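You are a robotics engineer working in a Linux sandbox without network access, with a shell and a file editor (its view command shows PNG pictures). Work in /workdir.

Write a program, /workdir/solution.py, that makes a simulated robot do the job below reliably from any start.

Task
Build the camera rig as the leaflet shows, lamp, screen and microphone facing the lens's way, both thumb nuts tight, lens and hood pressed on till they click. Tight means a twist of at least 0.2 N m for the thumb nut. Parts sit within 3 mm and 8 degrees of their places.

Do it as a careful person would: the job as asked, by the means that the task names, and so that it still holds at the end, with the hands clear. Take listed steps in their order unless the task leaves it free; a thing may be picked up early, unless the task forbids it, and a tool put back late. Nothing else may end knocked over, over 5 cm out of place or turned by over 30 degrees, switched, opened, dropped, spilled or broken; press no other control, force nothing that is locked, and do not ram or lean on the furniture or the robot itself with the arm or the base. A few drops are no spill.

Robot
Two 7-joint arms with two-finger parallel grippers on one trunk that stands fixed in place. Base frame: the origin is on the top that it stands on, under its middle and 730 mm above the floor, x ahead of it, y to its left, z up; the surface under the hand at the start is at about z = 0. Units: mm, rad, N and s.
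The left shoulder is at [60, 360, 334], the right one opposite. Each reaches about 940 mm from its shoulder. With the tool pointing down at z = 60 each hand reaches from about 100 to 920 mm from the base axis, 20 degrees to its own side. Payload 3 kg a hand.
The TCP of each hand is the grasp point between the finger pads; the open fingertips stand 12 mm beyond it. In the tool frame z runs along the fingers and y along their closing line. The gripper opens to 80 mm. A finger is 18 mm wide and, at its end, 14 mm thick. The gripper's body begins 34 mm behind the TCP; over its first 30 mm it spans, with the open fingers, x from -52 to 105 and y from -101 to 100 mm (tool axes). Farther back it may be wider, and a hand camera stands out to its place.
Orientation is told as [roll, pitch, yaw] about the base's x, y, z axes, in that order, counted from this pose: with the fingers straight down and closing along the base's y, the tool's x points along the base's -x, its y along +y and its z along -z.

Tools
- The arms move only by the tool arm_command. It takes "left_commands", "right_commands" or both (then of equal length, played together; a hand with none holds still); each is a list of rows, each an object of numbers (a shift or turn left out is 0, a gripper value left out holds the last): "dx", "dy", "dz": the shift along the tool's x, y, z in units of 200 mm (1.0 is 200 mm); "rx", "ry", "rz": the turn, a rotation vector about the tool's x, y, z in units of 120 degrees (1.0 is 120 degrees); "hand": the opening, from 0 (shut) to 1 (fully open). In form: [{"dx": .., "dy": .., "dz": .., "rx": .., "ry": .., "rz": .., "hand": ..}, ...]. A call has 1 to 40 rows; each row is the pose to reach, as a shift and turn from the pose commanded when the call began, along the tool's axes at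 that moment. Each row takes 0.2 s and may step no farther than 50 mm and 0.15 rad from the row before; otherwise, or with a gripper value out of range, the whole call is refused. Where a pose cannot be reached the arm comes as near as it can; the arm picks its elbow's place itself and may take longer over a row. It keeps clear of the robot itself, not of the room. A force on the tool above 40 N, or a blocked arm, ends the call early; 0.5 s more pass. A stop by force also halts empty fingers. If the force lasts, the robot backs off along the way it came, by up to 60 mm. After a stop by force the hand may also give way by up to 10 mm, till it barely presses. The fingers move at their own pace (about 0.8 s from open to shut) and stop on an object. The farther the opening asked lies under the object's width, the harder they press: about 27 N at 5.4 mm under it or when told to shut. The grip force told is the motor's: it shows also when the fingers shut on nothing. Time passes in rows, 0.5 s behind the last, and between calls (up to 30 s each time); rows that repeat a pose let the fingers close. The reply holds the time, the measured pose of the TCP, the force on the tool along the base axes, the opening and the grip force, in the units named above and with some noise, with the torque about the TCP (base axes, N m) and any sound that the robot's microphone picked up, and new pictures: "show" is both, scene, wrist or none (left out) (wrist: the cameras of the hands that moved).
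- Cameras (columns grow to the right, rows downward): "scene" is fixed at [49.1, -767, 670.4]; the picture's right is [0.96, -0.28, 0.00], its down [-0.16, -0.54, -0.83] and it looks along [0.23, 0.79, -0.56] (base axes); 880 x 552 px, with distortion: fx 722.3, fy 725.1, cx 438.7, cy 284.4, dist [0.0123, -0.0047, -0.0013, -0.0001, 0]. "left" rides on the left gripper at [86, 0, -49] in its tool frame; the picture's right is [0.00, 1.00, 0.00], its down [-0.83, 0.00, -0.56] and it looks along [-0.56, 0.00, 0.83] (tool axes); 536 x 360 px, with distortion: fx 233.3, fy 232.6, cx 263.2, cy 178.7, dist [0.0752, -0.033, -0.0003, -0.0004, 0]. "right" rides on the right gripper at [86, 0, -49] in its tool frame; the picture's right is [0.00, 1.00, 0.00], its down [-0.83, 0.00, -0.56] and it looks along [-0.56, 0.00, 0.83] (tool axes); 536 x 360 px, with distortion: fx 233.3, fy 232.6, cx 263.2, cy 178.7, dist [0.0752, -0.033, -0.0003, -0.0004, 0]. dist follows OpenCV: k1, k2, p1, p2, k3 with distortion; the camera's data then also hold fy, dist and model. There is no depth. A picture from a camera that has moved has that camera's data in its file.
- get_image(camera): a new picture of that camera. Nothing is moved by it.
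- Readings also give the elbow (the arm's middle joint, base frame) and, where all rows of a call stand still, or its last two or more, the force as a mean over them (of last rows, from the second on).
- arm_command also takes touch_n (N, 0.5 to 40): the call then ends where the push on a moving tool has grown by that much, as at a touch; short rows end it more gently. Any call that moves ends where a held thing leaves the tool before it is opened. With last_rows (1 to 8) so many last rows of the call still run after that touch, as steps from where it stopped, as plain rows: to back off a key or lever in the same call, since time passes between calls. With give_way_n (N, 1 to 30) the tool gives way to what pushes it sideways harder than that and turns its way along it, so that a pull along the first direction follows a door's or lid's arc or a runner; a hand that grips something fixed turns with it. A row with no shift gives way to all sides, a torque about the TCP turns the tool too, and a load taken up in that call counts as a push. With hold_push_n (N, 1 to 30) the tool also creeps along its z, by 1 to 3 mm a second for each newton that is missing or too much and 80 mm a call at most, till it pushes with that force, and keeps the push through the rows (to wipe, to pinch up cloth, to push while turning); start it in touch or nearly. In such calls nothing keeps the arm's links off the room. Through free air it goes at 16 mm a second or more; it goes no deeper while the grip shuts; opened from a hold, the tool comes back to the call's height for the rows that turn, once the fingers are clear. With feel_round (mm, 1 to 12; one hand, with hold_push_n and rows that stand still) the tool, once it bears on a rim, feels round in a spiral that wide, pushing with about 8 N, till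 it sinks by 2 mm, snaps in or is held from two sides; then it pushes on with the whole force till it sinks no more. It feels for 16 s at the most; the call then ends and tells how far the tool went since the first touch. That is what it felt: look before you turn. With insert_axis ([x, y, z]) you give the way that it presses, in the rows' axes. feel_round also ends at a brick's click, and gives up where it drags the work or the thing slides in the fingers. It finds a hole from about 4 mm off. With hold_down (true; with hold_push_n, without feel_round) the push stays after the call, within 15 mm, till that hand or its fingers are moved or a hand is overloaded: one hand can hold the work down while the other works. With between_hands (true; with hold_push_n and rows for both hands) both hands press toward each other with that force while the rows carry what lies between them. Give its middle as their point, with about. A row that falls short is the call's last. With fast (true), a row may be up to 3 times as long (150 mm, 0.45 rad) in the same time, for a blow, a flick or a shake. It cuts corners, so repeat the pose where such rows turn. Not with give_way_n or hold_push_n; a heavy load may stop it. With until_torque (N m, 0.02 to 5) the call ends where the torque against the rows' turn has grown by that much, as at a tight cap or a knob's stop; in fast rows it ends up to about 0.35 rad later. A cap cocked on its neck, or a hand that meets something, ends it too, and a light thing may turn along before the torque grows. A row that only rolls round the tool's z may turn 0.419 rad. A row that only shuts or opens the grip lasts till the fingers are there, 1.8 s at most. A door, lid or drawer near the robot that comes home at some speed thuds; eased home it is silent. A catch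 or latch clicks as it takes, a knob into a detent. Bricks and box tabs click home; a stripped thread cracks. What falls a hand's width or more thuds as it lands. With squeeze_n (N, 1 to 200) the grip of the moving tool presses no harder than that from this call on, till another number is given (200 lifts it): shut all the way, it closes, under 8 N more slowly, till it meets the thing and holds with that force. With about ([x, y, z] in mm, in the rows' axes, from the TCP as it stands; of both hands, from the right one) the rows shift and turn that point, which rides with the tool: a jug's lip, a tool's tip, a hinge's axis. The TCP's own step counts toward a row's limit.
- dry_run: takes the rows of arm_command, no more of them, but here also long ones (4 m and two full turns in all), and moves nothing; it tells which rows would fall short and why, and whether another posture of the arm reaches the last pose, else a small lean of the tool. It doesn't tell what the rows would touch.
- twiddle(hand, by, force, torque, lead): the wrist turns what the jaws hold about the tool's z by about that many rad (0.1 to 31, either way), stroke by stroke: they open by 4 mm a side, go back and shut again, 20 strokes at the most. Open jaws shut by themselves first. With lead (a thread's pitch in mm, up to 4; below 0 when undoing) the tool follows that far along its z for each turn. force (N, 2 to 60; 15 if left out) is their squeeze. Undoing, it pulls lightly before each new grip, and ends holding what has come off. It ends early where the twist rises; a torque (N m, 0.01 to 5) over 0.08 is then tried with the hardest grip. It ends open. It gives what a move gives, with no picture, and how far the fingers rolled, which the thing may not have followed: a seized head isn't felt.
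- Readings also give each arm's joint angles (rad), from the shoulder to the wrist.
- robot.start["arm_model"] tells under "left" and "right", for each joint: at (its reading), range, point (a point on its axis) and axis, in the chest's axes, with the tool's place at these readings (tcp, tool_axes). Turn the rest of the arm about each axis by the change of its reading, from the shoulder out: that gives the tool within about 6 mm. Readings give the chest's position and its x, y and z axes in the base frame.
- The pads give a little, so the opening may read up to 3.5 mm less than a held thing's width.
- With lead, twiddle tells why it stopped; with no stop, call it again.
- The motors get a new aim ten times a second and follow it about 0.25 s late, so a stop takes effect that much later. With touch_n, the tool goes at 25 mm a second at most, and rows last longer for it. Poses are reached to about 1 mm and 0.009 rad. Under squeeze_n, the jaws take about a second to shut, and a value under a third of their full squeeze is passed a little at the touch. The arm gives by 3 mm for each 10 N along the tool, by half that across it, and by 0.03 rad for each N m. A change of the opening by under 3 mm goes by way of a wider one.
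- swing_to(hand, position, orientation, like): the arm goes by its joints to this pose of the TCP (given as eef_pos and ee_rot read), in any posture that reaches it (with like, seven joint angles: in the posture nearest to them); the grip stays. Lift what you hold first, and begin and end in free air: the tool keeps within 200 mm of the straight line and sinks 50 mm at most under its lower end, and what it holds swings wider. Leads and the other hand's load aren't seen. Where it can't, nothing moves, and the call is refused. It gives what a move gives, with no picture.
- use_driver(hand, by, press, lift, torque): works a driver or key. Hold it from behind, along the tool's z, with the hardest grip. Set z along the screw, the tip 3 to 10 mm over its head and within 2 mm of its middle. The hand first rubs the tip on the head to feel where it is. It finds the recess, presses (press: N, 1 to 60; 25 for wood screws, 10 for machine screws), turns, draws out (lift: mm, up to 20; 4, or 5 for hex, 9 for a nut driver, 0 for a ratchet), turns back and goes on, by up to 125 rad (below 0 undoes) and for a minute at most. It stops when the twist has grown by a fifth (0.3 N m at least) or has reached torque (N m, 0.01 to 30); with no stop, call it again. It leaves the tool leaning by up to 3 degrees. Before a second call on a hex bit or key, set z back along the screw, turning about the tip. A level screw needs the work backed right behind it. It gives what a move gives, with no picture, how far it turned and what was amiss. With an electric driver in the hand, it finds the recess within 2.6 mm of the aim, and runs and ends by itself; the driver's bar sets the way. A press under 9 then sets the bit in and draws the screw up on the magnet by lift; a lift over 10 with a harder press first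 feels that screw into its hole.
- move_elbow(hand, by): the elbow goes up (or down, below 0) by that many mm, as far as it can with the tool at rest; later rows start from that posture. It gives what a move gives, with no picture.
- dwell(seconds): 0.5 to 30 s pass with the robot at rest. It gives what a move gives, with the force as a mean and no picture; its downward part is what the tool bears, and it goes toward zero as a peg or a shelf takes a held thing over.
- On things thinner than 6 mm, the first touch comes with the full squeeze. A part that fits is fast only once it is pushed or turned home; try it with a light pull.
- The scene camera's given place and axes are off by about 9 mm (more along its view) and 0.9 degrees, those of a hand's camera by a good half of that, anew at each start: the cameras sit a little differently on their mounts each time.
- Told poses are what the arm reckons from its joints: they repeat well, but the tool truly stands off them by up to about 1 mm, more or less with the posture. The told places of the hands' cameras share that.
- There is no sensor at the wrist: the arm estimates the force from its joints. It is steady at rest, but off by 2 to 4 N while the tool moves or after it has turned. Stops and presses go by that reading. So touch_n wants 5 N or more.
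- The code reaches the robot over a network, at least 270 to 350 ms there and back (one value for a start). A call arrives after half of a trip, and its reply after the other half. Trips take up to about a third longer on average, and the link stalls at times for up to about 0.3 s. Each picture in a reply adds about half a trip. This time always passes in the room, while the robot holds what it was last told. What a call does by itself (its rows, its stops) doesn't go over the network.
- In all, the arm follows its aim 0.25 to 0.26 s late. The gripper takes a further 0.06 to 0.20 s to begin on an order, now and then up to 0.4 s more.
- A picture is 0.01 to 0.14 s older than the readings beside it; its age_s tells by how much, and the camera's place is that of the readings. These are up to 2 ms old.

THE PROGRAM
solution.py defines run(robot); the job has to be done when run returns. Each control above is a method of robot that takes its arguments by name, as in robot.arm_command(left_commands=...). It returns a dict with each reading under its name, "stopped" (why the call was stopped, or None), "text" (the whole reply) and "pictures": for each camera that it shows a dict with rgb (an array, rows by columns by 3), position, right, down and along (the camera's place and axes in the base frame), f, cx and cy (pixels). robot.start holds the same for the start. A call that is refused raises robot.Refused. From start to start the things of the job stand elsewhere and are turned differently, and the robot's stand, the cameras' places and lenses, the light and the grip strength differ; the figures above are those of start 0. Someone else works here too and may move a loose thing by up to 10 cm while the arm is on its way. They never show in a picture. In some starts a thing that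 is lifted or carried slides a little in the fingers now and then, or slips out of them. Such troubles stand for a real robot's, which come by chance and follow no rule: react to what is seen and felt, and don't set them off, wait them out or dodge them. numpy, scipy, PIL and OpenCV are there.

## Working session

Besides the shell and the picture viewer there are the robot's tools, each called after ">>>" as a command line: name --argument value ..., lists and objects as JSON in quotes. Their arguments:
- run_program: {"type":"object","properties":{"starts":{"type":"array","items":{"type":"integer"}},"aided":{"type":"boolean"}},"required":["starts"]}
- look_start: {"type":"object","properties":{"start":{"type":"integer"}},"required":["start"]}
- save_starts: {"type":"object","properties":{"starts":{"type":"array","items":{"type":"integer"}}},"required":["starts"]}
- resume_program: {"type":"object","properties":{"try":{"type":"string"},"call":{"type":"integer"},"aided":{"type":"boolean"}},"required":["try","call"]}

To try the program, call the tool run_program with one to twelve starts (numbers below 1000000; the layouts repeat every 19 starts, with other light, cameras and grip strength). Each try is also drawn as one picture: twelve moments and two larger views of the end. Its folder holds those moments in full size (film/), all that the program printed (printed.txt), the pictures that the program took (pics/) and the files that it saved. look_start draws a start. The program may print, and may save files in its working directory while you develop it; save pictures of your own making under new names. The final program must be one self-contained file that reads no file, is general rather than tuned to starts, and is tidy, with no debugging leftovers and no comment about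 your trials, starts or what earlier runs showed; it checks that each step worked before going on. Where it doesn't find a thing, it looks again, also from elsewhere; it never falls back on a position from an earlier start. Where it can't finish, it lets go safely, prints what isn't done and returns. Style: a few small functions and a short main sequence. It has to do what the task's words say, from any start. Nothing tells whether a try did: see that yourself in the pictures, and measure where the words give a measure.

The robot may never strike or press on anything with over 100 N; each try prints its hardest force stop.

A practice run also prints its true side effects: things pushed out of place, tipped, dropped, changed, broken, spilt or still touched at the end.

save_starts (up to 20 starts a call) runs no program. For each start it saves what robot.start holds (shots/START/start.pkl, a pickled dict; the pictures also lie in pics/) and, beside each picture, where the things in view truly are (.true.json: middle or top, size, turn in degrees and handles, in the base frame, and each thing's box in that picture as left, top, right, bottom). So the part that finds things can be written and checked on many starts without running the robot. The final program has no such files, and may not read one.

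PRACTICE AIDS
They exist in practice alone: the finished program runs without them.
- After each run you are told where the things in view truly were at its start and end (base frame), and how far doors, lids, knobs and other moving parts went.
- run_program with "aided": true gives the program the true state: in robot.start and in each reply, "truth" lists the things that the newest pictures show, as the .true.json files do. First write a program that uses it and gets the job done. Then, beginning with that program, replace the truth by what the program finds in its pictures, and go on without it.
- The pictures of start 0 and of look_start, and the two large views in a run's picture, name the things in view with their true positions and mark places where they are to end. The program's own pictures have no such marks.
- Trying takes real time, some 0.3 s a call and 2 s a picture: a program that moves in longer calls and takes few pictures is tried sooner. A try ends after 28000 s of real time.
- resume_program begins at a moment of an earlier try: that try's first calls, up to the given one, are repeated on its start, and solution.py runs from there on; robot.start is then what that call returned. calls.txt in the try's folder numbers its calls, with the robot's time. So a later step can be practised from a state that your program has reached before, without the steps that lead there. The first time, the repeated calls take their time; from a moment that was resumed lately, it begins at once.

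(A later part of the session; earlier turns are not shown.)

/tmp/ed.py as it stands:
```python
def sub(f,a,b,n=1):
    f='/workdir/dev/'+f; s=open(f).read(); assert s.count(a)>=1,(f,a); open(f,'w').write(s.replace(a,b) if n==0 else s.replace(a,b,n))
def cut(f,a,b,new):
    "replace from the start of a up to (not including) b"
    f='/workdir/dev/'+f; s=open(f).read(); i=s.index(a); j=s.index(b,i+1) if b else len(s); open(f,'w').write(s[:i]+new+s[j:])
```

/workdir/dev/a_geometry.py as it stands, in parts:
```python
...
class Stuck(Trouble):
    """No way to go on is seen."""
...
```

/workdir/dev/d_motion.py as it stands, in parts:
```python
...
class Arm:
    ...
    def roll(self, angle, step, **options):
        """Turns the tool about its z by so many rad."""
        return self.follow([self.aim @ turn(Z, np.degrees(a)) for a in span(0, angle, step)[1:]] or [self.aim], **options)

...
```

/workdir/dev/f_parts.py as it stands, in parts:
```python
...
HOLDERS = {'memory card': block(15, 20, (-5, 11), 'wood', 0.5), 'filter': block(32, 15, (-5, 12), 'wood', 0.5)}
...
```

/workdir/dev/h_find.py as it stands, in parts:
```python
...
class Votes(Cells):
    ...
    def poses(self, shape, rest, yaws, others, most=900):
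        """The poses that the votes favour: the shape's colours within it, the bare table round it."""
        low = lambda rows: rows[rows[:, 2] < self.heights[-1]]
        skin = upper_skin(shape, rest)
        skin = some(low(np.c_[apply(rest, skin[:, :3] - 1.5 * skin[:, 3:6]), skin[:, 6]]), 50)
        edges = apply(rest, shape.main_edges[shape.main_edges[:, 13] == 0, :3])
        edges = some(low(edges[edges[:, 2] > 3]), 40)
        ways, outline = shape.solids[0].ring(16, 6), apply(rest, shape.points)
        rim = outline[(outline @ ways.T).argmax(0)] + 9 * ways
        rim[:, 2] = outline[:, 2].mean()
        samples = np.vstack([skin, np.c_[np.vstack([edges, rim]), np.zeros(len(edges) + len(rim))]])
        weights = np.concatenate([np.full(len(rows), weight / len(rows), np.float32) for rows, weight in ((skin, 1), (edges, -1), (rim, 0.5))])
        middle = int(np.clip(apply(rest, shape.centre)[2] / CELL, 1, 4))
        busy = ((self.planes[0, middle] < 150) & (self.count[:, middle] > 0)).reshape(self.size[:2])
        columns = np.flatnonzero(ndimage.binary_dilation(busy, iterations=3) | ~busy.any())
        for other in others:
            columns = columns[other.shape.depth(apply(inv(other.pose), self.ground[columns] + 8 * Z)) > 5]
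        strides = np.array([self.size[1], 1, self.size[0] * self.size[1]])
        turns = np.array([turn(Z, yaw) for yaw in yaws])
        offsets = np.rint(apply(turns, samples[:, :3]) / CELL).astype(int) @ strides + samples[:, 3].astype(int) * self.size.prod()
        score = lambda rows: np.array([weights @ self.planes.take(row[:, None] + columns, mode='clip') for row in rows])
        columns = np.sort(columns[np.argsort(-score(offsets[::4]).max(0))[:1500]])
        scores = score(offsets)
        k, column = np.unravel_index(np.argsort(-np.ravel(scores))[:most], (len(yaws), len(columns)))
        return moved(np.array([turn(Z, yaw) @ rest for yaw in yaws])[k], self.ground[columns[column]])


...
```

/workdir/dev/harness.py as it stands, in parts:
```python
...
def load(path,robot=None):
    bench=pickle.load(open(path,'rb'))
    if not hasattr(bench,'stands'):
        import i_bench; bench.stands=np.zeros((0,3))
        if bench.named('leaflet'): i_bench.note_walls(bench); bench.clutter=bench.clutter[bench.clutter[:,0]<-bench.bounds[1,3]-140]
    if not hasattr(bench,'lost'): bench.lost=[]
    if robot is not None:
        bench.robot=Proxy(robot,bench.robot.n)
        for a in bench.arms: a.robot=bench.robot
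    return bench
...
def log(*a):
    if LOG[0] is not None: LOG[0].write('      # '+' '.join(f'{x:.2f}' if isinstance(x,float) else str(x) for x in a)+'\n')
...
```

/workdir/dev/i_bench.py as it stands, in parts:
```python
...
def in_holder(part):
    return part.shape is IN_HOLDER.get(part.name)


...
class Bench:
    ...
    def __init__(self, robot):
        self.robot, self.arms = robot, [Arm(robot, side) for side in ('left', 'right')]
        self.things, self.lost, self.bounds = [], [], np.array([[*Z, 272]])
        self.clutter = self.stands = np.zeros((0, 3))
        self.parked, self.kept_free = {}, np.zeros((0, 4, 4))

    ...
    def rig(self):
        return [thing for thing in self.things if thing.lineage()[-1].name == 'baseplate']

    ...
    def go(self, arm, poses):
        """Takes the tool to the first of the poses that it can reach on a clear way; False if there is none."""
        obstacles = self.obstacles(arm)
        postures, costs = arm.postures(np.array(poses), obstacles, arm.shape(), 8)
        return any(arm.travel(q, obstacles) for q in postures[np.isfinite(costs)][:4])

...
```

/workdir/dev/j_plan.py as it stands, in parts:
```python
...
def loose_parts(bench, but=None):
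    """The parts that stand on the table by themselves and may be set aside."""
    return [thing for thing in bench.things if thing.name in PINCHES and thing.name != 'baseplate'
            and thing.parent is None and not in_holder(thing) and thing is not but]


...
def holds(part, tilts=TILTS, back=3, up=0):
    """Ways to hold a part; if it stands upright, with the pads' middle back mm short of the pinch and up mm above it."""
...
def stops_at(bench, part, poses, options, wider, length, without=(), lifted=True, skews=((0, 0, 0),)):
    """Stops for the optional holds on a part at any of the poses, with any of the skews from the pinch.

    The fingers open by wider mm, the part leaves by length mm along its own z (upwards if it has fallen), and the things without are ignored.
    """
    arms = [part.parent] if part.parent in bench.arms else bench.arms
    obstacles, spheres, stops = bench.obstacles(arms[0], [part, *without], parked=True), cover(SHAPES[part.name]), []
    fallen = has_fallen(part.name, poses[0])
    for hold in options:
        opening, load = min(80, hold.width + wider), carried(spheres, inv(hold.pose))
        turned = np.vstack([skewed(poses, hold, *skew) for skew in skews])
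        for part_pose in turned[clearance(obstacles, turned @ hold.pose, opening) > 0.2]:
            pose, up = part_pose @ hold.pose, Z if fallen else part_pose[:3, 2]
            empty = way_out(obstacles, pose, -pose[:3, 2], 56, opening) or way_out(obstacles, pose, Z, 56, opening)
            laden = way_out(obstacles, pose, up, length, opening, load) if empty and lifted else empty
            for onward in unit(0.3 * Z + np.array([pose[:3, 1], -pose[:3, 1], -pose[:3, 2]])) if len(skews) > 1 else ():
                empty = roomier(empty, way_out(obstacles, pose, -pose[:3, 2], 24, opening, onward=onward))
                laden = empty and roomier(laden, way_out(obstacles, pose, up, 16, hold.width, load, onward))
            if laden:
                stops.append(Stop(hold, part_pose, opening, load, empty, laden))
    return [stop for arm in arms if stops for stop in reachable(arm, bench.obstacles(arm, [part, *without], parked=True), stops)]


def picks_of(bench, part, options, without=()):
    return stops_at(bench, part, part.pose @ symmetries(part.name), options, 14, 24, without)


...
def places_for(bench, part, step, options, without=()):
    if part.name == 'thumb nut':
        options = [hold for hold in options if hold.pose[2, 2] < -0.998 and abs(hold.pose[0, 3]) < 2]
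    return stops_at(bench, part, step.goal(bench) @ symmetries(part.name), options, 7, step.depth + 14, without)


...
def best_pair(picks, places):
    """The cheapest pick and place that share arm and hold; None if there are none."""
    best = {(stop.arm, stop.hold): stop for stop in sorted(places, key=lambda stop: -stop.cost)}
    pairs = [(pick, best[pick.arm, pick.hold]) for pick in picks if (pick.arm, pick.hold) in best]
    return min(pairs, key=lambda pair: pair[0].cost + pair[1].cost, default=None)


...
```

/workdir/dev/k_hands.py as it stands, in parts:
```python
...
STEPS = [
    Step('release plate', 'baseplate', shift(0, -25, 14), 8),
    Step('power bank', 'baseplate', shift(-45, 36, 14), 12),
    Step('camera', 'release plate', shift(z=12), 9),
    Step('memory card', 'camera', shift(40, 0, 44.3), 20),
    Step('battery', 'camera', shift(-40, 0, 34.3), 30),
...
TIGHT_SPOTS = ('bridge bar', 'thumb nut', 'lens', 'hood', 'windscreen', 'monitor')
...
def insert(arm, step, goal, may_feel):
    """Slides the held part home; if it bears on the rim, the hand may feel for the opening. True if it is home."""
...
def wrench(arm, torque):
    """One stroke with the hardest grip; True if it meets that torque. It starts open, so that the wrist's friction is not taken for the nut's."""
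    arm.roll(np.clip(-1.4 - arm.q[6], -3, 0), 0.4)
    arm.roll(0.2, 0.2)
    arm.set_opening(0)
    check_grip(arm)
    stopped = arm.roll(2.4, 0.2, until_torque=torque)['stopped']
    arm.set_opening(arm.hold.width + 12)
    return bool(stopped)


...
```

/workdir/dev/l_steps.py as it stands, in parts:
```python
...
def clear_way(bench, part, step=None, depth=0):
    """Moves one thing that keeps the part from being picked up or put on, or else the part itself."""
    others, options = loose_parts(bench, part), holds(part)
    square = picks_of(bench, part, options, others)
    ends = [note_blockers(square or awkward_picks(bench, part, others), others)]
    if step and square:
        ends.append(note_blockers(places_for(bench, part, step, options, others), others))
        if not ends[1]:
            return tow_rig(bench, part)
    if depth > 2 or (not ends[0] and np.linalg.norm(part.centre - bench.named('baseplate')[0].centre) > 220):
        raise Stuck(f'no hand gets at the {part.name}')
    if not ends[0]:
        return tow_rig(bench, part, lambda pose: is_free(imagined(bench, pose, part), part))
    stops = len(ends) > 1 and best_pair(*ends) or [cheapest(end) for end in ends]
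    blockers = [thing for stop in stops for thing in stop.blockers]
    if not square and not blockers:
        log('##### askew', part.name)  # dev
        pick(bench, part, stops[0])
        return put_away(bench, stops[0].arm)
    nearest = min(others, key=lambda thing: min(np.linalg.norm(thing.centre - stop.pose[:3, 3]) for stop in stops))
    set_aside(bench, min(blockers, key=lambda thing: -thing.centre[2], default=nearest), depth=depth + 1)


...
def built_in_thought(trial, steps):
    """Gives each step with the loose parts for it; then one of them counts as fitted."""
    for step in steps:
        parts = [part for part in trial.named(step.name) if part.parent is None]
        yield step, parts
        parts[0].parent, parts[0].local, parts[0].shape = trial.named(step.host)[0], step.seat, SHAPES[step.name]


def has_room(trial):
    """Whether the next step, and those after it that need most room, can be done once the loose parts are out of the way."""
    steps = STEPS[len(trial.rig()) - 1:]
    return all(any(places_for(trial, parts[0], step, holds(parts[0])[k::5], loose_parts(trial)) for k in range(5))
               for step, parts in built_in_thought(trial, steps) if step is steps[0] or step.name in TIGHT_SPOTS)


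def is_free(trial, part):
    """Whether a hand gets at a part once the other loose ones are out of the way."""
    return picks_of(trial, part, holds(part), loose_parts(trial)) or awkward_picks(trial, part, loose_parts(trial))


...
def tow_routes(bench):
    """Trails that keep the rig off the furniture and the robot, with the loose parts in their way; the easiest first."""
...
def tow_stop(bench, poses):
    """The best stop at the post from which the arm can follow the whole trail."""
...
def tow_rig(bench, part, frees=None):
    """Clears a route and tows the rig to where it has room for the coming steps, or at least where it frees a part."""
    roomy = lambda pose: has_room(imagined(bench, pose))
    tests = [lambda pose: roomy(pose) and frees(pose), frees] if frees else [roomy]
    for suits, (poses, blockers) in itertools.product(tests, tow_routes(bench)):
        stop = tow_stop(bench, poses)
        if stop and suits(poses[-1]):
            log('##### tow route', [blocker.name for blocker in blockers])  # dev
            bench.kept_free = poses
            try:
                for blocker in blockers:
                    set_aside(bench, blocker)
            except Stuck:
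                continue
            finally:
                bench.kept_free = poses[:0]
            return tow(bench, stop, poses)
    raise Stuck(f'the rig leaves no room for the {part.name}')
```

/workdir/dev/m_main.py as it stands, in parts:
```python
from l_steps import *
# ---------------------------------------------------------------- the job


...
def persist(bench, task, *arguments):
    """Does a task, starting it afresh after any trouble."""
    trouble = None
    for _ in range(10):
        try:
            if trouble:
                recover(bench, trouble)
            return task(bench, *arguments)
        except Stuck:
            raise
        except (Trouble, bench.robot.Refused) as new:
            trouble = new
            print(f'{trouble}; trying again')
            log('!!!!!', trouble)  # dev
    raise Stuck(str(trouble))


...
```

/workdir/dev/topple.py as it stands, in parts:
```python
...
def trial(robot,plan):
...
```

```bash
cd /workdir; cat dev/a_geometry.py dev/f_parts.py dev/g_survey.py
```

```text
import contextlib
import copy
import functools
import itertools

from harness import log, snapshot, save, begin  # dev
import cv2
import numpy as np
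from scipy import ndimage
from scipy.optimize import least_squares
from scipy.sparse.csgraph import shortest_path
from scipy.spatial import cKDTree
from scipy.spatial.transform import Rotation

# ---------------------------------------------------------------- poses (4 x 4, mm)

X, Y, Z = np.eye(3)
RNG = np.random.default_rng(0)


class Trouble(Exception):
    """Something went wrong; another try may do better."""


class Stuck(Trouble):
    """No way to go on is seen."""


def frame(p=(0, 0, 0), R=np.eye(3)):
    T = np.eye(4)
    T[:3, :3], T[:3, 3] = R, p
    return T


def shift(x=0.0, y=0.0, z=0.0):
    return frame((x, y, z))


def turn(axis, degrees):
    return frame(R=Rotation.from_rotvec(np.radians(degrees) * axis).as_matrix())


def nudge(v):
    """Pose from a shift (mm) and a rotation vector (degrees)."""
    return frame(v[:3], Rotation.from_rotvec(np.radians(v[3:])).as_matrix())


def inv(T):
    return np.linalg.inv(T)


def apply(T, points):
    return points @ np.swapaxes(T[..., :3, :3], -1, -2) + (T[:3, 3] if T.ndim == 2 else T[..., None, :3, 3])


def moved(T, offset):
    T = T.copy()
    T[..., :3, 3] += offset
    return T


def swivelled(T, point, degrees):
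    """Turned about the vertical through a point."""
    return moved(turn(Z, degrees) @ moved(T, -point), point)


def unit(v):
    return v / np.maximum(np.linalg.norm(v, axis=-1, keepdims=True), 1e-9)


def gap(A, B):
    """Shift (mm) and rotation vector (degrees) from A to B in A's axes."""
    D = inv(A) @ B
    return np.r_[D[:3, 3], np.degrees(Rotation.from_matrix(D[:3, :3]).as_rotvec())]


def heading(T):
    return np.degrees(np.arctan2(T[1, 0], T[0, 0]))


def span(lo, hi, step):
    return np.linspace(lo, hi, int(np.ceil(abs(hi - lo) / step)) + 1)


def grid(*axes):
    return np.stack(np.meshgrid(*axes, indexing='ij'), -1).reshape(-1, len(axes))


TOOL_DOWN = turn(Y, 180)
from e_vision import *
# ---------------------------------------------------------------- the parts: origin under the middle, front towards -y

FORWARD = turn(X, 90)


def peg(x, y, z, colour, at=(0, 0)):
    sides = (at[0] - x, at[0] + x), (at[1] - y, at[1] + y)
    return block(*sides, (z[0], z[1] - 1.5), colour, 0), block(*sides, (z[1] - 1.5, z[1]), colour, 0, 1)


def chamfered(x, y, height, colour):
    return block(x, y, (3.6, height), colour, 0.3), block(x, y, (-3.6, 0), colour, 0, 1.8).placed(turn(X, 180))


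def disc(radius, z, colour, at=np.eye(4)):
    return cylinder(radius, (z - 0.1, z + 0.05), colour, 0, at)


def patch(x, y, z, colour):
    return block(x, y, (z - 0.1, z + 0.05), colour, 0)


SHAPES = {
    'baseplate': Shape(
        block(100, 60, (0, 14), 'slate', 1.5), *peg(17.5, 5.7, (14, 22), 'steel', (0, -25)),
        *[cylinder(4, (14, 119), 'steel', 0.8, shift(x, -25)) for x in (-76, 76)],
        *[block((-79.8, -10.2), y, (14, 26), 'black', 0) for y in ((15.2, 19.6), (52.4, 56.8))],
        *[block(x, (19.6, 52.4), (14, 26), 'black', 0) for x in ((-79.8, -75.4), (-14.6, -10.2))],
        block((46, 64), (29, 47), (14, 125), 'steel', 1), *peg(6, 4.5, (125, 137), 'steel', (55, 38))),
    'power bank': Shape(*chamfered(30.2, 16, 40, 'beige')),
    'release plate': Shape(block(35, 20, (0, 12), 'red', 1), block(15.8, 4.8, (12, 21), 'steel', 0.5)),
    'camera': Shape(
        block(55, 23, (0, 64.3), 'black', 3), block(18, 20.7, (64.3, 78.3), 'black', 0, 4.8),
        cylinder(24.5, (23, 30), 'steel', 0, shift(z=33.2) @ FORWARD), disc(19.1, 30, 'black', shift(z=33.2) @ FORWARD),
        patch((-49.25, -30.75), 15.25, 64.3, 'hole'), patch((38.7, 41.3), 12.3, 64.3, 'hole'),
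        *[patch(x, 14.7, 64.3, 'blue') for x in ((35.8, 38.3), (41.7, 44.2))]),
    'memory card': Shape(block(1.1, 12, (0, 32), 'blue', 0.2), step=2),
    'battery': Shape(block(9, 15, (0, 42), 'green', 1)),
    'side grip': Shape(cylinder(13.9, (0, 91), 'brown', 0), disc(4.25, 91, 'hole')),
    'bridge bar': Shape(block(92, 18, (0, 8), 'steel', 0.5), *[disc(4.5, 8, 'hole', shift(x)) for x in (-76, 76)],
                        *peg(6, 4.5, (8, 20), 'black', (-24, 0)), *peg(4.5, 6, (8, 20), 'blue', (34, 0))),
    'thumb nut': Shape(cylinder(13.5, (4, 14), 'gold', 0), cylinder(7.5, (0, 4), 'gold', 0), disc(4.1, 14, 'hole')),
    'lens': Shape(cylinder(18.7, (0, 7), 'steel', 0), cylinder(24, (7, 44), 'black', 0), cylinder(24.1, (38, 40.5), 'blue', 0),
                  cylinder(21, (44, 52.2), 'black', 0.5), disc(17, 52.2, 'glass')),
    'hood': Shape(cylinder(25.3, (0, 8), 'black', 0), cylinder(26.8, (8, 22), 'black', 0), disc(23.2, 22, 'open')),
    'shock mount': Shape(block(10, 12, (0, 22), 'blue', 2), *peg(4.5, 6, (22, 34), 'black')),
    'lamp': Shape(block(28, 11, (0, 52), 'white', 1), block(22, (-11.05, -10.9), (8, 48), 'leds', 0),
                  *[block(x, (-17.3, -11), (0, 40), 'white') for x in ((-28, -23), (23, 28))]),
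    'microphone': Shape(
        block(8.6, 8.8, (0, 18), 'black', 0.5), cylinder(9.5, (-35, 13), 'steel', 1, shift(z=25.5) @ FORWARD),
        cylinder(8.2, (13, 43), 'steel', 1.5, shift(z=25.5) @ FORWARD),
        *[cylinder(8.3, (y, y + 1.4), 'vents', 0, shift(z=25.5) @ FORWARD) for y in span(18, 38.8, 4.2)], step=2),
    'filter': Shape(block(25, 1.5, (0, 58), 'amber', 0.2)),
    'windscreen': Shape(cylinder(14.8, (0, 39), 'red', 9), cylinder(14.7, (0, 16), 'red', 0)),
    'monitor': Shape(block(42, 10, (0, 62), 'black', 2), block(38.5, (-10.05, -9.9), (14, 58), 'screen', 0),
                     block(26, (9.9, 10.05), (26.8, 53.2), 'vents', 0)),
}
HOLDERS = {'memory card': block(15, 20, (-5, 11), 'wood', 0.5), 'filter': block(32, 15, (-5, 12), 'wood', 0.5)}
ONE_WAY = ('baseplate', 'camera', 'bridge bar', 'lamp', 'microphone', 'monitor')
LOOKALIKES = {'shock mount': (0, 90), **dict.fromkeys(ONE_WAY, (0, 180))}
SPINS = np.array([turn(Z, yaw) for yaw in range(0, 360, 15)])


def symmetries(name):
    return SPINS[::1 if name in ROUND else 24 if name in ONE_WAY else 12]


def lie_alike(name, pose, other):
    return ((pose @ symmetries(name))[:, 2, :3] @ other[2, :3]).max() > 0.98


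@functools.lru_cache
def rests(name):
    """The poses in which a part can rest on the table over the origin, upright first."""
    points, found = SHAPES[name].points, [np.eye(4)]
    for axis in (X, Y):
        poses = np.array([turn(axis, angle) for angle in range(360)]) @ shift(*-points.mean(0))
        heights = -(poses[:, 2, :3] @ points.T).min(1) - poses[:, 2, 3]
        for k in np.flatnonzero(heights == ndimage.minimum_filter1d(heights, 19, mode='wrap')):
            if not any(lie_alike(name, poses[k], rest) for rest in found):
                found.append(moved(poses[k], heights[k] * Z))
    return found


def has_fallen(name, pose):
    return pose[2, 2] < 0.98 and apply(pose, SHAPES[name].points)[:, 2].min() < 20


def rest_of(part):
    """The number of the rest that a part is in."""
    return next((k for k, rest in enumerate(rests(part.name)) if has_fallen(part.name, part.pose) and lie_alike(part.name, part.pose, rest)), 0)
from e_vision import *
# ---------------------------------------------------------------- calibrating the hand cameras


def match_features(views):
    """Pairs of rays to the same spot: the two views' numbers and the two rays (cameras' frames)."""
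    sift = cv2.SIFT_create(900, contrastThreshold=0.02, enable_precise_upscale=True)
    found = []
    for view in views:
        grey = np.clip(150 * view.image.mean(2), 0, 255).astype(np.uint8)
        spots, marks = sift.detectAndCompute(grey, cv2.erode(view.mask.astype(np.uint8), np.ones((11, 11))))
        found.append((view.rays(np.array([s.pt for s in spots]).reshape(-1, 2)), marks))
    rows = [np.r_[i, j, found[i][0][a.queryIdx], found[j][0][a.trainIdx]]
            for i, j in itertools.combinations(range(len(views)), 2)
            if np.linalg.norm(views[i].camera[:3, 3] - views[j].camera[:3, 3]) > 60 and min(len(found[i][0]), len(found[j][0])) > 2
            for a, b in cv2.BFMatcher().knnMatch(found[i][1], found[j][1], k=2) if a.distance < 0.72 * b.distance]
    rows = np.array(rows)
    return rows[:, 0].astype(int), rows[:, 1].astype(int), rows[:, 2:5], rows[:, 5:]


def calibrate(arms, views):
    """Sets the camera mounts so that rays to the same spots meet. Returns those spots."""
    i, j, first, second = match_features(views)

    def rays(x):
        for arm, v in zip(arms, x.reshape(-1, 6)):
            arm.mount.local = CAMERA_MOUNT @ nudge(v)
        T = np.array([view.camera for view in views])
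        return T[i, :3, 3], T[j, :3, 3], unit((T[i, :3, :3] @ first[..., None])[..., 0]), unit((T[j, :3, :3] @ second[..., None])[..., 0])

    def misses(x):
        p, q, a, b = rays(x)
        apart = (np.cross(a, b) * (p - q)).sum(1) / np.hypot(*np.linalg.norm(np.cross([a, b], p - q), axis=2))
        return np.r_[apart * views[0].focal[0], 0.2 * x / np.tile([5, 5, 5, 0.5, 0.5, 0.5], len(arms))]

    x = np.zeros(6 * len(arms))
    for scale in (3, 1, 0.4):
        x = least_squares(misses, x, loss='cauchy', f_scale=scale, x_scale=np.tile([5, 5, 5, 0.5, 0.5, 0.5], len(arms))).x
    good = np.abs(misses(x)[:len(i)]) < 0.7
    p, q, a, b = rays(x)
    normal = np.cross(a, b)
    depth = (np.cross(q - p, b) * normal).sum(1) / (normal ** 2).sum(1)
    return (p + depth[:, None] * a)[good & (depth > 50) & (np.linalg.norm(normal, axis=1) > 0.14)]


LEAFLET = Shape(block((0, 1), 210, (0, 297), 'white', 0), step=6)
# Its stand: two fins on a flat sheet.
STAND = np.vstack([[(148 * up + (1 - up) * back, side, 257 * up) for back, side, up in grid(span(0, 195, 6), (-130, 130), span(0, 1, 0.025))],
                   grid(span(0, 195, 6), span(-210, 210, 6), (3,))])


def find_leaflets(spots, views):
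    """The leaflets, largest patch of print first: sheets that lean back by 30 degrees."""
    spots, found = spots[(spots[:, 2] > 20) & (spots[:, 2] < 260) & (spots[:, 0] > 300)], []
    while len(spots) > 25 and len(found) < 2:
        best = np.zeros(len(spots), bool)
        for yaw in span(-25, 25, 0.5):
            lean = turn(Z, yaw) @ turn(Y, 30)
            local = spots @ lean[:3, :3]
            depth = np.argmax(np.convolve(np.bincount(np.clip(local[:, 0], 0, 900).astype(int)), np.ones(5), 'same')) + 0.5
            flat = np.abs(local[:, 0] - depth) < 3
            side = np.sort(local[flat, 1])
            runs = np.split(side, np.flatnonzero(np.diff(side) > 70) + 1)
            run = max(runs, key=len)
            if len(run) > best.sum():
                left, right = run[-1] + 14, run[0] - 14
                middle = (left + right) / 2 if left - right > 380 else left - 210 if abs(left) < abs(right) else right + 210
                best, pose = flat & np.isin(local[:, 1], run), turn(Z, yaw) @ shift(depth / np.cos(np.radians(30)), middle) @ turn(Y, 30)
        if best.sum() < 25:
            break
        found.append(Thing('leaflet', LEAFLET, pose))
        hunt(on_table(found[-1]), found[-1:], views, found, (0, 30, 0, 0, 0, 0), 50)
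        fit([on_table(found[-1], (1, 20, 0, 0, 0, 1))], views, found, (4, 2))
        spots = spots[np.abs(apply(inv(pose), spots)[:, 1]) > 240]
    return found
```

```bash
cd /workdir; cat dev/e_vision.py; cat dev/replay.py; cat dev/simplan.py
```

```text
from b_shapes import *
from d_motion import *
# ---------------------------------------------------------------- fitting shapes to pictures

ROUND = ('side grip', 'thumb nut', 'lens', 'hood', 'windscreen')
LYING_FREE = np.array([20, 20, 0, 0, 0, 20.0])
MOSTLY_HUE = np.eye(3) - 0.2


class Thing:
    """A shape at a pose; with a parent (a thing or an arm) it rides on that."""

    def __init__(self, name, shape, local, parent=None):
        self.name, self.shape, self.local, self.parent = name, shape, local, parent

    @property
    def pose(self):
        return self.local if self.parent is None else self.parent.pose @ self.local

    def lineage(self):
        return [self] + (self.parent.lineage() if isinstance(self.parent, Thing) else [])

    @property
    def centre(self):
        return apply(self.pose, self.shape.centre)

    def points(self):
        return apply(self.pose, self.shape.points)

    def cast(self, origin, rays):
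        t, colour, normal = self.shape.cast(apply(inv(self.pose), origin), rays @ self.pose[:3, :3])
        return t, colour, normal @ self.pose[:3, :3].T


class View:
    """A picture of a hand camera, with its colours scaled so that the table is 1."""

    def __init__(self, picture, arm, hidden=np.zeros((0, 4))):
        self.mount, self.tool, self.opening, self.local = arm.mount, arm.pose, arm.opening, np.eye(4)
        self.focal, self.middle = np.array([picture['f'], picture['fy']]), np.array([picture['cx'], picture['cy']])
        self.k1, self.k2, self.p1, self.p2 = picture['dist'][:4]
        rgb = picture['rgb'].astype(np.float32)
        self.size = np.array(rgb.shape[1::-1])
        self.mask = self.outline_mask(hidden)
        self.image = rgb / table_colour(rgb, self.mask)
        tone = tones(cv2.GaussianBlur(self.image, (0, 0), 0.7))
        slant, calm = edge_slant(tone)
        self.tones, self.slant, self.bare = (a.astype(np.float16) for a in (tone, slant, calm * likeness(tone, tones(COLOURS[0]))))
        self.plain = (calm > 0.4) & (tone[..., 0] > -1.1) & (np.hypot(tone[..., 1], tone[..., 2]) < 0.14)

    @property
    def camera(self):
        return self.tool @ self.mount.local @ self.local

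    def pixels(self, c):
        """Pixels of points given in the camera's frame."""
        depth = np.maximum(c[..., 2], 5)
        x, y = np.clip(c[..., 0] / depth, -1.3, 1.3), np.clip(c[..., 1] / depth, -1.0, 1.0)
        r = x * x + y * y
        gain = 1 + r * (self.k1 + self.k2 * r) + 2 * (self.p1 * y + self.p2 * x)
        return np.stack([x * gain + self.p2 * r, y * gain + self.p1 * r], -1) * self.focal + self.middle

    def project(self, points):
        return self.pixels(apply(inv(self.camera), points))

    def rays(self, pixels):
        """Rays (camera's frame, depth 1) through pixels."""
        rays = np.c_[(pixels - self.middle) / self.focal, np.ones(len(pixels))]
        for _ in range(5):
            rays[:, :2] += (pixels - self.pixels(100 * rays)) / self.focal
        return rays

    def outline_mask(self, hidden):
        """Which pixels are free of the fingers and of the hidden spheres."""
        mask = np.ones(self.size[::-1], np.uint8)
        for points in finger_hulls(self.opening):
            cv2.fillConvexPoly(mask, cv2.convexHull(self.pixels(apply(inv(self.mount.local), points)).astype(np.int32)), 0)
        for centre, radius in zip(apply(inv(self.camera), hidden[:, :3]), hidden[:, 3]):
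            rim = centre + radius * unit(grid(*[(-1, -0.4, 0.4, 1)] * 3))
            if rim[:, 2].min() > 5:
                cv2.fillConvexPoly(mask, cv2.convexHull(self.pixels(rim).astype(np.int32)), 0)
        mask[:3], mask[-3:], mask[:, :3], mask[:, -3:] = 0, 0, 0, 0
        return mask > 0

    def may_show(self, thing):
        return self.mask[self.index(self.project(apply(thing.pose, thing.shape.points[::23])))].any()

    def index(self, pixels):
        u = np.clip(np.rint(pixels).astype(int), 0, self.size - 1)
        return u[..., 1], u[..., 0]

    def sample(self, pixels):
        u = pixels.astype(np.float32)
        return cv2.remap(self.image, u[..., 0], u[..., 1], cv2.INTER_LINEAR, borderMode=cv2.BORDER_REPLICATE)


def finger_hulls(opening):
    pad = grid((-10, 10), (-1, 15.5), (-7, 13))
    shank = np.vstack([grid((-10, 10), (8, 18), (-5,)), grid((-11.5, 11.5), (15, 27.5), (-30,))])
    root = grid((-12, 12), (0, 28), (-27, -40))
    return [(p + [0, opening / 2, 0]) * [1, side, 1] for p in (pad, shank, root) for side in (1, -1)]


def table_colour(rgb, mask):
    """The usual colour of the smooth, grey, bright part of a picture."""
    soft = cv2.GaussianBlur(rgb, (0, 0), 2)
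    grey = soft.mean(2)
    rough = cv2.dilate(grey, np.ones((9, 9))) - cv2.erode(grey, np.ones((9, 9)))
    plain = mask & (rough < 0.08 * grey) & (np.ptp(soft, axis=2) < 0.3 * grey)
    plain = plain if plain.sum() > 500 else mask
    return np.median(soft[plain & (grey >= np.percentile(grey[plain], 35))], 0)


def tones(rgb):
    """Brightness and two hues on a log scale."""
    return np.log(np.maximum(rgb, 0) + 0.05) @ np.array([[1 / 3, 1, 0], [1 / 3, -1, -1], [1 / 3, 0, 1]], np.float32)


def likeness(seen, expected):
    """From 0 to 1, how well tones agree; light and gloss may pale or deepen a hue."""
    size = np.hypot(expected[..., 1], expected[..., 2]) + 1e-6
    d = seen - expected
    along = (d[..., 1] * expected[..., 1] + d[..., 2] * expected[..., 2]) / size
    across = np.maximum(d[..., 1] ** 2 + d[..., 2] ** 2 - along ** 2, 0)
    return np.exp(-0.5 * ((d[..., 0] / 0.4) ** 2 + (along / (0.055 + 0.42 * size)) ** 2 + across / (0.055 + 0.15 * size) ** 2))


def edge_slant(image):
    """For each pixel the doubled angle of the edges near it, as long as they are clear, and how calm it is there."""
    gx, gy = (ndimage.gaussian_filter(image, (0.9, 0.9, 0), order=order) for order in ((0, 1, 0), (1, 0, 0)))
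    xx, xy, yy = (cv2.GaussianBlur((a * b).sum(2), (0, 0), 1.0) for a, b in ((gx, gx), (gx, gy), (gy, gy)))
    total = xx + yy + 0.035 ** 2
    return np.stack([yy - xx, -2 * xy], -1) / total[..., None], 0.035 ** 2 / total


def trace(things, origin, rays):
    """Distance (in ray lengths), colour and normal of what the rays meet first; the table if nothing else."""
    t = np.where(rays[:, 2] < -1e-6, (origin[2] + 1) / np.maximum(-rays[:, 2], 1e-6), 1e3)
    colour, normal, ways = np.zeros(len(rays), int), np.tile(Z, (len(rays), 1)), unit(rays)
    for thing in things:
        near = np.flatnonzero(np.linalg.norm(np.cross(ways, thing.centre - origin), axis=1) < thing.shape.radius + 1)
        if len(near):
            hit = thing.cast(origin, rays[near])
            first = hit[0] < t[near]
            for old, new in zip((t, colour, normal), hit):
                old[near[first]] = new[first]
    return t, colour, normal


def shaded(colour, normal):
    return COLOURS[colour] * (0.54 + 0.46 * np.maximum(normal[..., 2:], -0.5))


def facing_edges(edges, eye):
    """Where a shape's edges appear from eye (both in its frame), their tangents, whether they face it, and whether as an outline."""
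    core, tangent, a, b, radius, side = np.split(edges, (3, 6, 9, 12, 13), 1)
    sight = unit(eye - core)
    towards = (a * sight).sum(-1), (b * sight).sum(-1)
    across, middle = unit(np.cross(tangent, sight)), unit(a + b)
    across *= np.where(side != 0, side, np.sign((across * middle).sum(-1, keepdims=True)))
    square = np.cross(tangent, np.cross(eye - core, tangent))
    lean = np.minimum(radius / np.linalg.norm(square, axis=-1, keepdims=True), 1)
    across = lean * unit(square) + np.sqrt(1 - lean ** 2) * across
    outline = (np.minimum(*towards) < 0.05) | (side[:, 0] != 0)
    shown = ((np.maximum(*towards) > 0) | (side[:, 0] != 0)) & (np.abs((tangent * sight).sum(-1)) < 0.97)
    return core + radius * np.where(outline[..., None], across, middle), tangent, shown, outline


class Match:
    """Where a picture shows the edges of a thing, looked for within reach pixels of where its pose puts them."""

    def __init__(self, view, thing, scene, reach, most=400):
        self.view, self.thing = view, thing
        eye = view.camera[:3, 3]
        points, tangent, shown, outline = facing_edges(thing.shape.edges, apply(inv(thing.pose), eye))
        world, tangent = apply(thing.pose, points), tangent @ thing.pose[:3, :3].T
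        keep = np.flatnonzero(shown & view.mask[view.index(view.project(world))])
        keep = keep[np.unique(np.linspace(0, len(keep) - 1, min(most, len(keep))).astype(int))]
        rays = world[keep] - eye
        distance = np.linalg.norm(rays, axis=1)
        pixel, soft = distance / view.focal[0], (thing.shape.edges[keep, 12] * (thing.shape.edges[keep, 13] == 0))
        aside = unit(np.cross(tangent[keep], rays))
        t, colour, normal = trace(scene, eye, np.vstack([rays + aside * (np.sign(k) * 0.45 * soft + k * pixel)[:, None] for k in (0, 0.9, -0.9, 2.4, -2.4)]))
        t, colour, look = t.reshape(5, -1), colour.reshape(5, -1), shaded(colour, normal).reshape(5, -1, 3)
        distinct = (colour[1] != colour[2]) | (np.linalg.norm(np.subtract(*normal.reshape(5, -1, 3)[1:3]), axis=1) > 0.5)
        good = distinct & ((1 - t[0]) * distance < 1 + 3 * soft) & ((1 - t[1:3].min(0)) * distance < 12)
        self.blur = np.hypot(0.5, (0.12 + np.where(outline[keep], 0.05, 0.4) * soft) / pixel)[good]
        self.index = keep[good]
        self.points, self.step, self.unsure = points[self.index], (look[1] - look[2])[good], np.isin(colour[1:3, good], UNSURE).any(0)
        narrow = (colour[1:3] != colour[3:]).any(0)[good]
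        self.expected = np.clip(np.linalg.norm(self.step, axis=1) / 0.3, 0.3, 1) * np.where(narrow, 0.2, 1)
        self.pixels = view.project(world[self.index])
        along = unit(view.project(world[self.index] + 0.2 * tangent[self.index]) - self.pixels)
        self.normals = along[:, ::-1] * [-1, 1]
        self.normals *= np.sign(((view.project((world[keep] + 0.2 * aside)[good]) - self.pixels) * self.normals).sum(1))[:, None]
        self.offsets, self.weights = self.search(along, reach) if good.any() else np.zeros((2, 0))
        self.targets = (self.pixels * self.normals).sum(1) + self.offsets

    def search(self, along, reach):
        s = np.arange(-2 * int(reach) - 6, 2 * int(reach) + 7) / 2
        line = self.pixels[:, None] + s[:, None] * self.normals[:, None]
        profile = sum(self.view.sample(line + k * along[:, None]) for k in (-1, 0, 1)) / 3
        slope = 2 * ndimage.gaussian_filter1d(profile, 1.3, axis=1, order=1)
        strength = np.linalg.norm(slope, axis=2)
        agree = (unit(slope @ MOSTLY_HUE) * unit(self.step @ MOSTLY_HUE)[:, None]).sum(2)
        sure = (~self.unsure * np.clip(np.linalg.norm(self.step, axis=1) / 0.12, 0, 1))[:, None]
        clarity = strength ** 2 / (strength ** 2 + 0.04 ** 2) * (1 - sure * (1 - np.clip(agree + 0.2, 0, 1)))
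        peak = (strength >= np.roll(strength, 1, 1)) & (strength > np.roll(strength, -1, 1)) & (np.abs(s) <= reach)
        k = (peak * clarity * strength ** 0.3 * np.exp(-(s / reach) ** 2)).argmax(1).clip(1, len(s) - 2)
        n, self.peaks = np.arange(len(k)), peak * clarity * (self.expected * 0.5 / self.blur)[:, None]
        before, at, after = strength[n, k - 1], strength[n, k], strength[n, k + 1]
        fine = np.clip((before - after) / np.minimum(2 * (before - 2 * at + after), -1e-9), -0.5, 0.5)
        return s[k] + fine / 2, clarity[n, k] * peak[n, k] * self.expected

    def linear(self):
        """The points, how far (pixels) each is from its edge, and the change of that for a shift of the point."""
        camera, world = self.view.camera, apply(self.thing.pose, self.points)
        c = apply(inv(camera), world)
        level = (self.view.pixels(c + np.vstack([0 * X, 0.01 * np.eye(3)])[:, None]) * self.normals).sum(2)
        return world, self.targets - level[0], (level[1:] - level[0]).T / 0.01 @ camera[:3, :3].T

    def support(self):
        """How much of the expected edge is there, and how much is expected."""
        return (self.weights * np.exp(-0.5 * (self.linear()[1] / (0.5 + self.blur)) ** 2)).sum(), self.expected.sum()

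    def agreement(self, pivot, steps, width):
        """For each of many small steps about a pivot, how much edge lies within about width pixels of the points."""
        world, _, gradient = self.linear()
        bump = np.exp(-0.5 * (np.arange(-8 * width, 8 * width + 1) / (2 * width)) ** 2)
        field = np.minimum(ndimage.convolve1d(self.peaks, bump, axis=1, mode='constant'), self.peaks.max(1, keepdims=True))
        at = np.rint(2 * twist_rows(world, gradient, pivot) @ steps.T).astype(int) + field.shape[1] // 2
        return np.take_along_axis(field, at.clip(0, field.shape[1] - 1), 1).sum(0)


def twist_rows(world, gradient, pivot):
    R = pivot[:3, :3]
    return np.c_[gradient @ R, np.radians(np.cross(world - pivot[:3, 3], gradient) @ R)]


class Leeway:
    """How far (mm and degrees, about a pivot in its own frame) a thing, camera mount or view may stray from an anchor."""

    def __init__(self, item, spread, pivot=np.eye(4), anchor=None):
        self.item, self.spread, self.pivot = item, np.array(spread) + 1e-6, pivot
        self.anchor = item.local if anchor is None else anchor

    def strayed(self):
        return gap(self.anchor @ self.pivot, self.item.local @ self.pivot)

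    def step(self, v):
        self.item.local = self.item.local @ self.pivot @ nudge(v) @ inv(self.pivot)


def on_table(thing, spread=LYING_FREE):
    spins = thing.name in ROUND and abs(thing.pose[2, 2]) > 0.99
    return Leeway(thing, np.multiply(spread, [1, 1, 1, 1, 1, not spins]), inv(thing.pose) @ frame(thing.centre))


def adjust(matches, leeways, scale, rounds=3):
    """Uses the leeways to make the matched edges fall into place. Returns the spreads that remain."""
    column = {leeway.item: 6 * i for i, leeway in enumerate(leeways)}
    spread = np.concatenate([leeway.spread for leeway in leeways])
    for _ in range(rounds):
        H, b = np.diag(spread ** -2.0), -np.concatenate([leeway.strayed() for leeway in leeways]) / spread ** 2
        for match in matches:
            world, miss, gradient = match.linear()
            weight = match.weights / (1 + miss ** 2 / (scale ** 2 + match.blur ** 2)) ** 2 / match.blur ** 2 / (1 + match.weights.sum() / 25)
            things, cameras = ([k for k in keys if k in column] for keys in (match.thing.lineage(), (match.view.mount, match.view)))
            J = np.hstack([twist_rows(world, gradient, k.pose @ leeways[column[k] // 6].pivot) for k in things]
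                          + [-twist_rows(world, gradient, match.view.camera) for _ in cameras])
            at = np.concatenate([column[k] + np.arange(6) for k in things + cameras])
            H[np.ix_(at, at)] += J.T @ (J * weight[:, None])
            b[at] += J.T @ (miss * weight)
        covariance = np.linalg.inv(H)
        for leeway, step in zip(leeways, (covariance @ b).reshape(-1, 6)):
            leeway.step(step)
    return np.sqrt(np.diag(covariance)).reshape(-1, 6)


def matches_of(things, views, others, reach, most):
    scene = things + [other for other in others if other not in things]
    matches = [Match(view, thing, scene, reach, most) for thing in things for view in views if view.may_show(thing)]
    return [match for match in matches if len(match.index)]


def hunt(leeway, things, views, others, spread, reach=26):
    """Tries steps of about spread all round, and takes the one that puts most edges of the things onto edges of the views."""
    matches, best = matches_of(things, views, others, reach, 250), np.zeros(6)
    for share, width in ((1, 2), (0.25, 1)) if matches else ():
        steps = best + share * np.array(spread) * RNG.normal(size=(2500, 6)) * span(0, 1, 1 / 2499)[:, None] ** 0.2
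        score = sum(match.agreement(leeway.item.pose @ leeway.pivot, steps, width) for match in matches)
        best = steps[np.argmax(score * (1 - 0.012 * ((steps / (np.array(spread) + 1e-6)) ** 2).sum(1)))]
    leeway.step(best)


def fit(leeways, views, others, reaches=(5, 3, 2), most=400, unseen=0):
    """Draws things onto their edges in the views. Returns for each the share of its edges that is then borne out, or unseen if none show."""
    things = [leeway.item for leeway in leeways if isinstance(leeway.item, Thing)]
    for reach in reaches:
        matches = matches_of(things, views, others, reach, most)
        adjust(matches, leeways, 0.4 * reach)
    sums = np.array([sum((np.array(m.support()) for m in matches if m.thing is thing), np.zeros(2)) for thing in things])
    return (sums[:, 0] + 5 * unseen) / (sums[:, 1] + 5)
from harness import *
from devlib import *
from m_main import *
class Shot:
    def __init__(s,run,n):
        d=pickle.load(open(f'/workdir/runs/{run}/views/{n:04d}.pkl','rb')); s.d=d; s.n=n
        s.arms={k:FakeArm(k,d['mount']) for k in d['poses']}
        for k,a in s.arms.items(): a.pose=d['poses'][k]
        s.arm=s.arms[d['side']]; pic=dict(d['pic'],rgb=cv2.imdecode(d['png'],1))
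        s.view=mkview(s.arm,pic,d['pose'],d['opening'],d['hidden']); s.things=[]
        for name,ns,local,parent in d['things']:
            shape=LEAFLET if name=='leaflet' else Shape(HOLDERS['filter']) if name=='holder' else IN_HOLDER[name] if name in IN_HOLDER and ns==2 else SHAPES[name]
            s.things.append(Thing(name,shape,local))
        for t,(_,_,_,p) in zip(s.things,d['things']): t.parent=None if p is None else s.arms[p] if isinstance(p,str) else s.things[p]
        s.held=next((t for t in s.things if t.parent is s.arm),None)
        s.rig=[t for t in s.things if t.lineage()[-1].name=='baseplate']; s.base=s.rig[0] if s.rig else None
    def named(s,n): return [t for t in s.things if t.name==n]
    def nominal(s):
        for t in s.rig[1:]:
            t.local=min((seat for n,seat in [(x.name,x.seat) for x in STEPS] if n==t.name),key=lambda T:np.linalg.norm(T[:3,3]-t.local[:3,3]))
    def draw(s,things=None,z=1.6,crop=(70,30,466,330)):
        v=s.view; im=(255*np.clip(v.image*.5,0,1)**.6).astype(np.uint8); x0,y0,x1,y1=crop
        M=np.array([[-z,0,z*x1],[0,-z,z*y1]],float); im=cv2.warpAffine(im,M,(int(z*(x1-x0)),int(z*(y1-y0))),flags=cv2.INTER_CUBIC)
        for t in (s.rig+[s.held]*(s.held is not None) if things is None else things):
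            m=Match(v,t,s.things,2,1500)
            for p,o,w in zip(m.pixels,m.offsets,m.weights/np.maximum(m.expected,1e-6)):
                q=M@np.r_[p,1]; cv2.circle(im,(int(q[0]*8),int(q[1]*8)),5,(0,255,0) if w>.3 and abs(o)<.6 else (255,255,0) if w>.3 else (255,0,255),-1,8,3)
        cv2.putText(im,str(s.n),(3,14),0,.5,(255,0,0),1); return im
def shots(run): return [int(os.path.basename(f)[:4]) for f in sorted(glob.glob(f'/workdir/runs/{run}/views/*.pkl'))]
"""offline: plan all steps on the saved layouts, teleporting the parts"""
from harness import *
from devlib import *
import l_steps
from l_steps import *
def offline(s):
    real=[f for f in sorted(glob.glob('/workdir/runs/0[2-9]*_start*/ck_*explored.pkl')) if int(f.split('start')[1].split('/')[0])%19==s]
    b=load(real[-1] if real else f'/tmp/bench{s}.pkl')
    b.kept_free=np.zeros((0,4,4))
    for a in b.arms: a.shunned=[]
    for t in b.things:
        if t.name in SHAPES: t.shape=IN_HOLDER.get(t.name,SHAPES[t.name])
    L=b.things[0].pose
    if len(b.named('leaflet'))<2: b.things.append(Thing('leaflet',LEAFLET,shift(468 if s in (8,11) else 518,L[1,3]-665)@turn(Y,30)))
    note_walls(b); b.clutter=b.clutter[b.clutter[:,0]<(-b.bounds[1,3]-130 if real else 440)]
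    b.parked={a:a.spheres() for a in b.arms}
    return b
def tag(stop): return f'{stop.arm.side[0]}w{stop.hold.width:.0f}t{np.degrees(np.arcsin(stop.hold.pose[2,0])):.0f}'
out=[]
def pick(b,part,stop): stop.arm.held=part; out.append(f'[{part.name}:{tag(stop)}')
def put_down(b,arm,targets): arm.held.local=targets[0][0]; out.append(f'->{arm.held.local[:2,3].round()}]')
def tow(b,stop,poses):
    b.named('baseplate')[0].local=poses[-1]; out.append(f'[TOW {tag(stop)} {5*len(poses)-5}mm -> {poses[-1,:2,3].round()} {heading(poses[-1]):.0f}]')
def put_away(b,arm):
    out.append('ASKEW'); put_down(b,arm,[next(free_spots(b,arm.held,0))])
l_steps.pick,l_steps.put_down,l_steps.tow,l_steps.put_away=pick,put_down,tow,put_away
def play(s,upto=99):
    b=offline(s); base=b.named('baseplate')[0]; out.clear(); t0=time.time()
    try: rescue_parts(b)
    except Trouble as e: out.append(f'**ROOM {e}**')
    out.append(f'({time.time()-t0:.0f}s)')
    for step in STEPS[:upto]:
        try:
            part,stop=arrange(b,step)
            if stop.cost>1.6: out.append(f'{step.name[:7]}:{tag(stop)}/{stop.cost:.1f}')
        except Trouble as e: out.append(f'**{step.name}: {e}**'); part=[p for p in b.named(step.name) if p.parent is None][0]
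        if step.name=='thumb nut':
            ob=b.obstacles(b.arms[0],[part]); h=[h for h in holds(part) if h.pose[2,2]<-.998][0]; r=clearance(ob,step.goal(b)@SPINS@h.pose,42).min()
            if r<3: out.append(f'nut spin room {r:.0f}')
        if part.name in HOLDERS: b.things.append(Thing('holder',Shape(HOLDERS[part.name]),part.pose))
        part.parent,part.local,part.shape=b.named(step.host)[0],step.seat,SHAPES[part.name]
    print(s,base.pose[:2,3].round(),round(heading(base.pose)),f'{time.time()-t0:.0f}s',' '.join(out),flush=True)
    return b
if __name__=='__main__':
    for s in map(int,sys.argv[1:]): play(s)
```

```bash
cd /workdir; cat > /tmp/e1.py <<'E'
import sys; sys.path.insert(0,'/tmp')
from ed import *
sub('k_hands.py',"""    arm.roll(np.clip(-1.4 - arm.q[6], -3, 0), 0.4)
""","""    sense = np.sign(arm.chain.axes[6] @ arm.chain.tool[:3, 2])
    arm.roll(np.clip(sense * (arm.chain.limits[6].mean() - arm.q[6]) - 1.3, -3, 0), 0.4)
""")
sub('a_geometry.py',"import itertools\n","import itertools\nimport time\n")
sub('i_bench.py',"self.parked, self.kept_free = {}, np.zeros((0, 4, 4))","self.parked, self.kept_free, self.deadline = {}, np.zeros((0, 4, 4)), np.inf")
sub('j_plan.py',"""    arms = [part.parent] if part.parent in bench.arms else bench.arms
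""","""    if time.process_time() > bench.deadline:
        raise Stuck(f'no way to move the {part.name} is found')
    arms = [part.parent] if part.parent in bench.arms else bench.arms
""")
sub('m_main.py',"""    trouble = None
    for _ in range(10):
        try:
""","""    trouble, bench.deadline = None, time.process_time() + PATIENCE
    for _ in range(10):
        try:
""")
sub('m_main.py',"except (Trouble, bench.robot.Refused) as new:\n            trouble = new\n","except (Trouble, bench.robot.Refused, ArithmeticError, LookupError, ValueError) as new:\n            trouble = new\n            log(traceback.format_exc()) if not isinstance(new, Trouble) else None  # dev\n")
sub('m_main.py',"# ---------------------------------------------------------------- the job\n","import traceback  # dev\n# ---------------------------------------------------------------- the job\n\nPATIENCE = 900  # seconds of computing that one task may take\n")
sub('h_find.py',"np.full(len(rows), weight / len(rows), np.float32)","np.full(len(rows), weight / max(len(rows), 1), np.float32)")
sub('l_steps.py',"""        if not ends[1]:
            return tow_rig(bench, part)
""","""        if not ends[1] or (in_holder(part) and not best_pair(*ends)):
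            return tow_rig(bench, part)
""")
cut('l_steps.py','def has_room(trial):','def is_free(','''def can_fit(trial, part, step, options):
    """Whether a part can be put on once the other loose ones are out of the way; one from a holder must get there in one go."""
    places = places_for(trial, part, step, options, loose_parts(trial))
    return best_pair(picks_of(trial, part, options, loose_parts(trial)), places) if places and in_holder(part) else places


def has_room(trial):
    """Whether the next step, and those after it that need most room, can be done."""
    steps = STEPS[len(trial.rig()) - 1:]
    return all(any(can_fit(trial, parts[0], step, holds(parts[0])[k::5]) for k in range(5))
               for step, parts in built_in_thought(trial, steps) if step is steps[0] or step.name in (*TIGHT_SPOTS, *HOLDERS))


''')
sub('l_steps.py',"""    for suits, (poses, blockers) in itertools.product(tests, tow_routes(bench)):
        stop = tow_stop(bench, poses)
""","""    routes = [] if len(bench.kept_free) else [route for route in tow_routes(bench) if not (frees and part in route[1])]
    for suits, (poses, blockers) in itertools.product(tests, routes):
        stop = tow_stop(bench, poses)
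""")
sub('harness.py',"    if not hasattr(bench,'lost'): bench.lost=[]\n","    if not hasattr(bench,'lost'): bench.lost=[]\n    bench.deadline=np.inf\n")
E
python3 /tmp/e1.py; python3 -c "
import sys; sys.path.insert(0,'dev')
from harness import *
import m_main
b=load('runs/026_start27/ck_'+[f for f in __import__('os').listdir('runs/026_start27') if 'explored' in f][0][3:])
for a in b.arms: print(a.side,a.chain.limits[6],a.chain.axes[6]@a.chain.tool[:3,2])
"; (cd dev; nohup python3 simplan.py 15 > /tmp/sim15.txt 2>&1 &); grep -n "microphone" runs/026_start28/calls.log | head -20; for r in runs/02[3-6]_start*; do echo $r $(grep -h -E "(close-up|seated|found) microphone" $r/calls.log | sed 's/ *# //; s/microphone//' | tr '\n' ';' | cut -c1-250); done
```

```text
left [-3.65  2.08] -1.0000000000000038
right [-3.65  2.08] 1.0
950:      # ===== pick microphone left w19 tilt 24 cost 0.9
956:      # close-up microphone [0.66, 0.5, 0.49] [-0.9   0.74 -0.07]
989:      # seated microphone 0.53 0.44 0.40 [-0.   2.  -0.3 -0.2 -0.  -0.8]
runs/023_start30
runs/024_start15
runs/025_start23 close-up [1.14] [-0.88 1.09 -0. ];seated 0.92 0.70 0.60 [-0. 1.3 0. -0.3 -0. -0.4];
runs/025_start25 close-up [1.07] [-1.27 1.05 -0.32];seated 1.00 0.65 0.57 [ 0. 0.6 -0.7 0.2 0. -0.2];
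runs/025_start26 close-up [1.09] [-0.27 0.83 -0.02];seated 0.38 0.30 0.28 [ 0.7 0.5 -0.2 -0. 0.1 1.1];seated 0.33 0.29 0.28 [ 0.5 -0.1 -0.7 -0.5 0. 1.2];
runs/025_start27 close-up [1.06] [-0.8 0.87 -1.04];seated 1.04 0.77 0.62 [-0.1 1.5 -0.4 0. -0. 0. ];
runs/025_start31 close-up [0.89] [-0.56 0.8 -0. ];seated 0.90 0.72 0.60 [ 0.3 1.1 -0.2 -0.4 0. 0.8];
runs/025_start38 close-up [0.95] [1.01 0.34 0.18];seated 0.87 0.65 0.48 [ 0.1 -0. -0.2 0.1 0. -0.3];
runs/025_start43 close-up [0.95] [ 0.15 0.22 -0.01];seated 0.90 0.73 0.57 [ 0.1 0.7 -0.3 0.1 0. -0.4];
runs/025_start47
runs/026_start1
runs/026_start27 close-up [1.08] [-0.29 0.59 -1.07];seated 1.05 0.78 0.60 [ 0.1 0.1 -0.3 0.2 0. 0.3];
runs/026_start28 close-up [0.66, 0.5, 0.49] [-0.9 0.74 -0.07];seated 0.53 0.44 0.40 [-0. 2. -0.3 -0.2 -0. -0.8];
runs/026_start3 close-up [0.98] [1.32 0.4 0.27];
runs/026_start31 close-up [0.93] [-0.34 0.9 0.1 ];seated 0.91 0.69 0.57 [-0.1 0.3 -0.3 -0.1 -0. 0. ];
runs/026_start34
runs/026_start4
runs/026_start6grep: runs/024_start15/calls.log: No such file or directory
```

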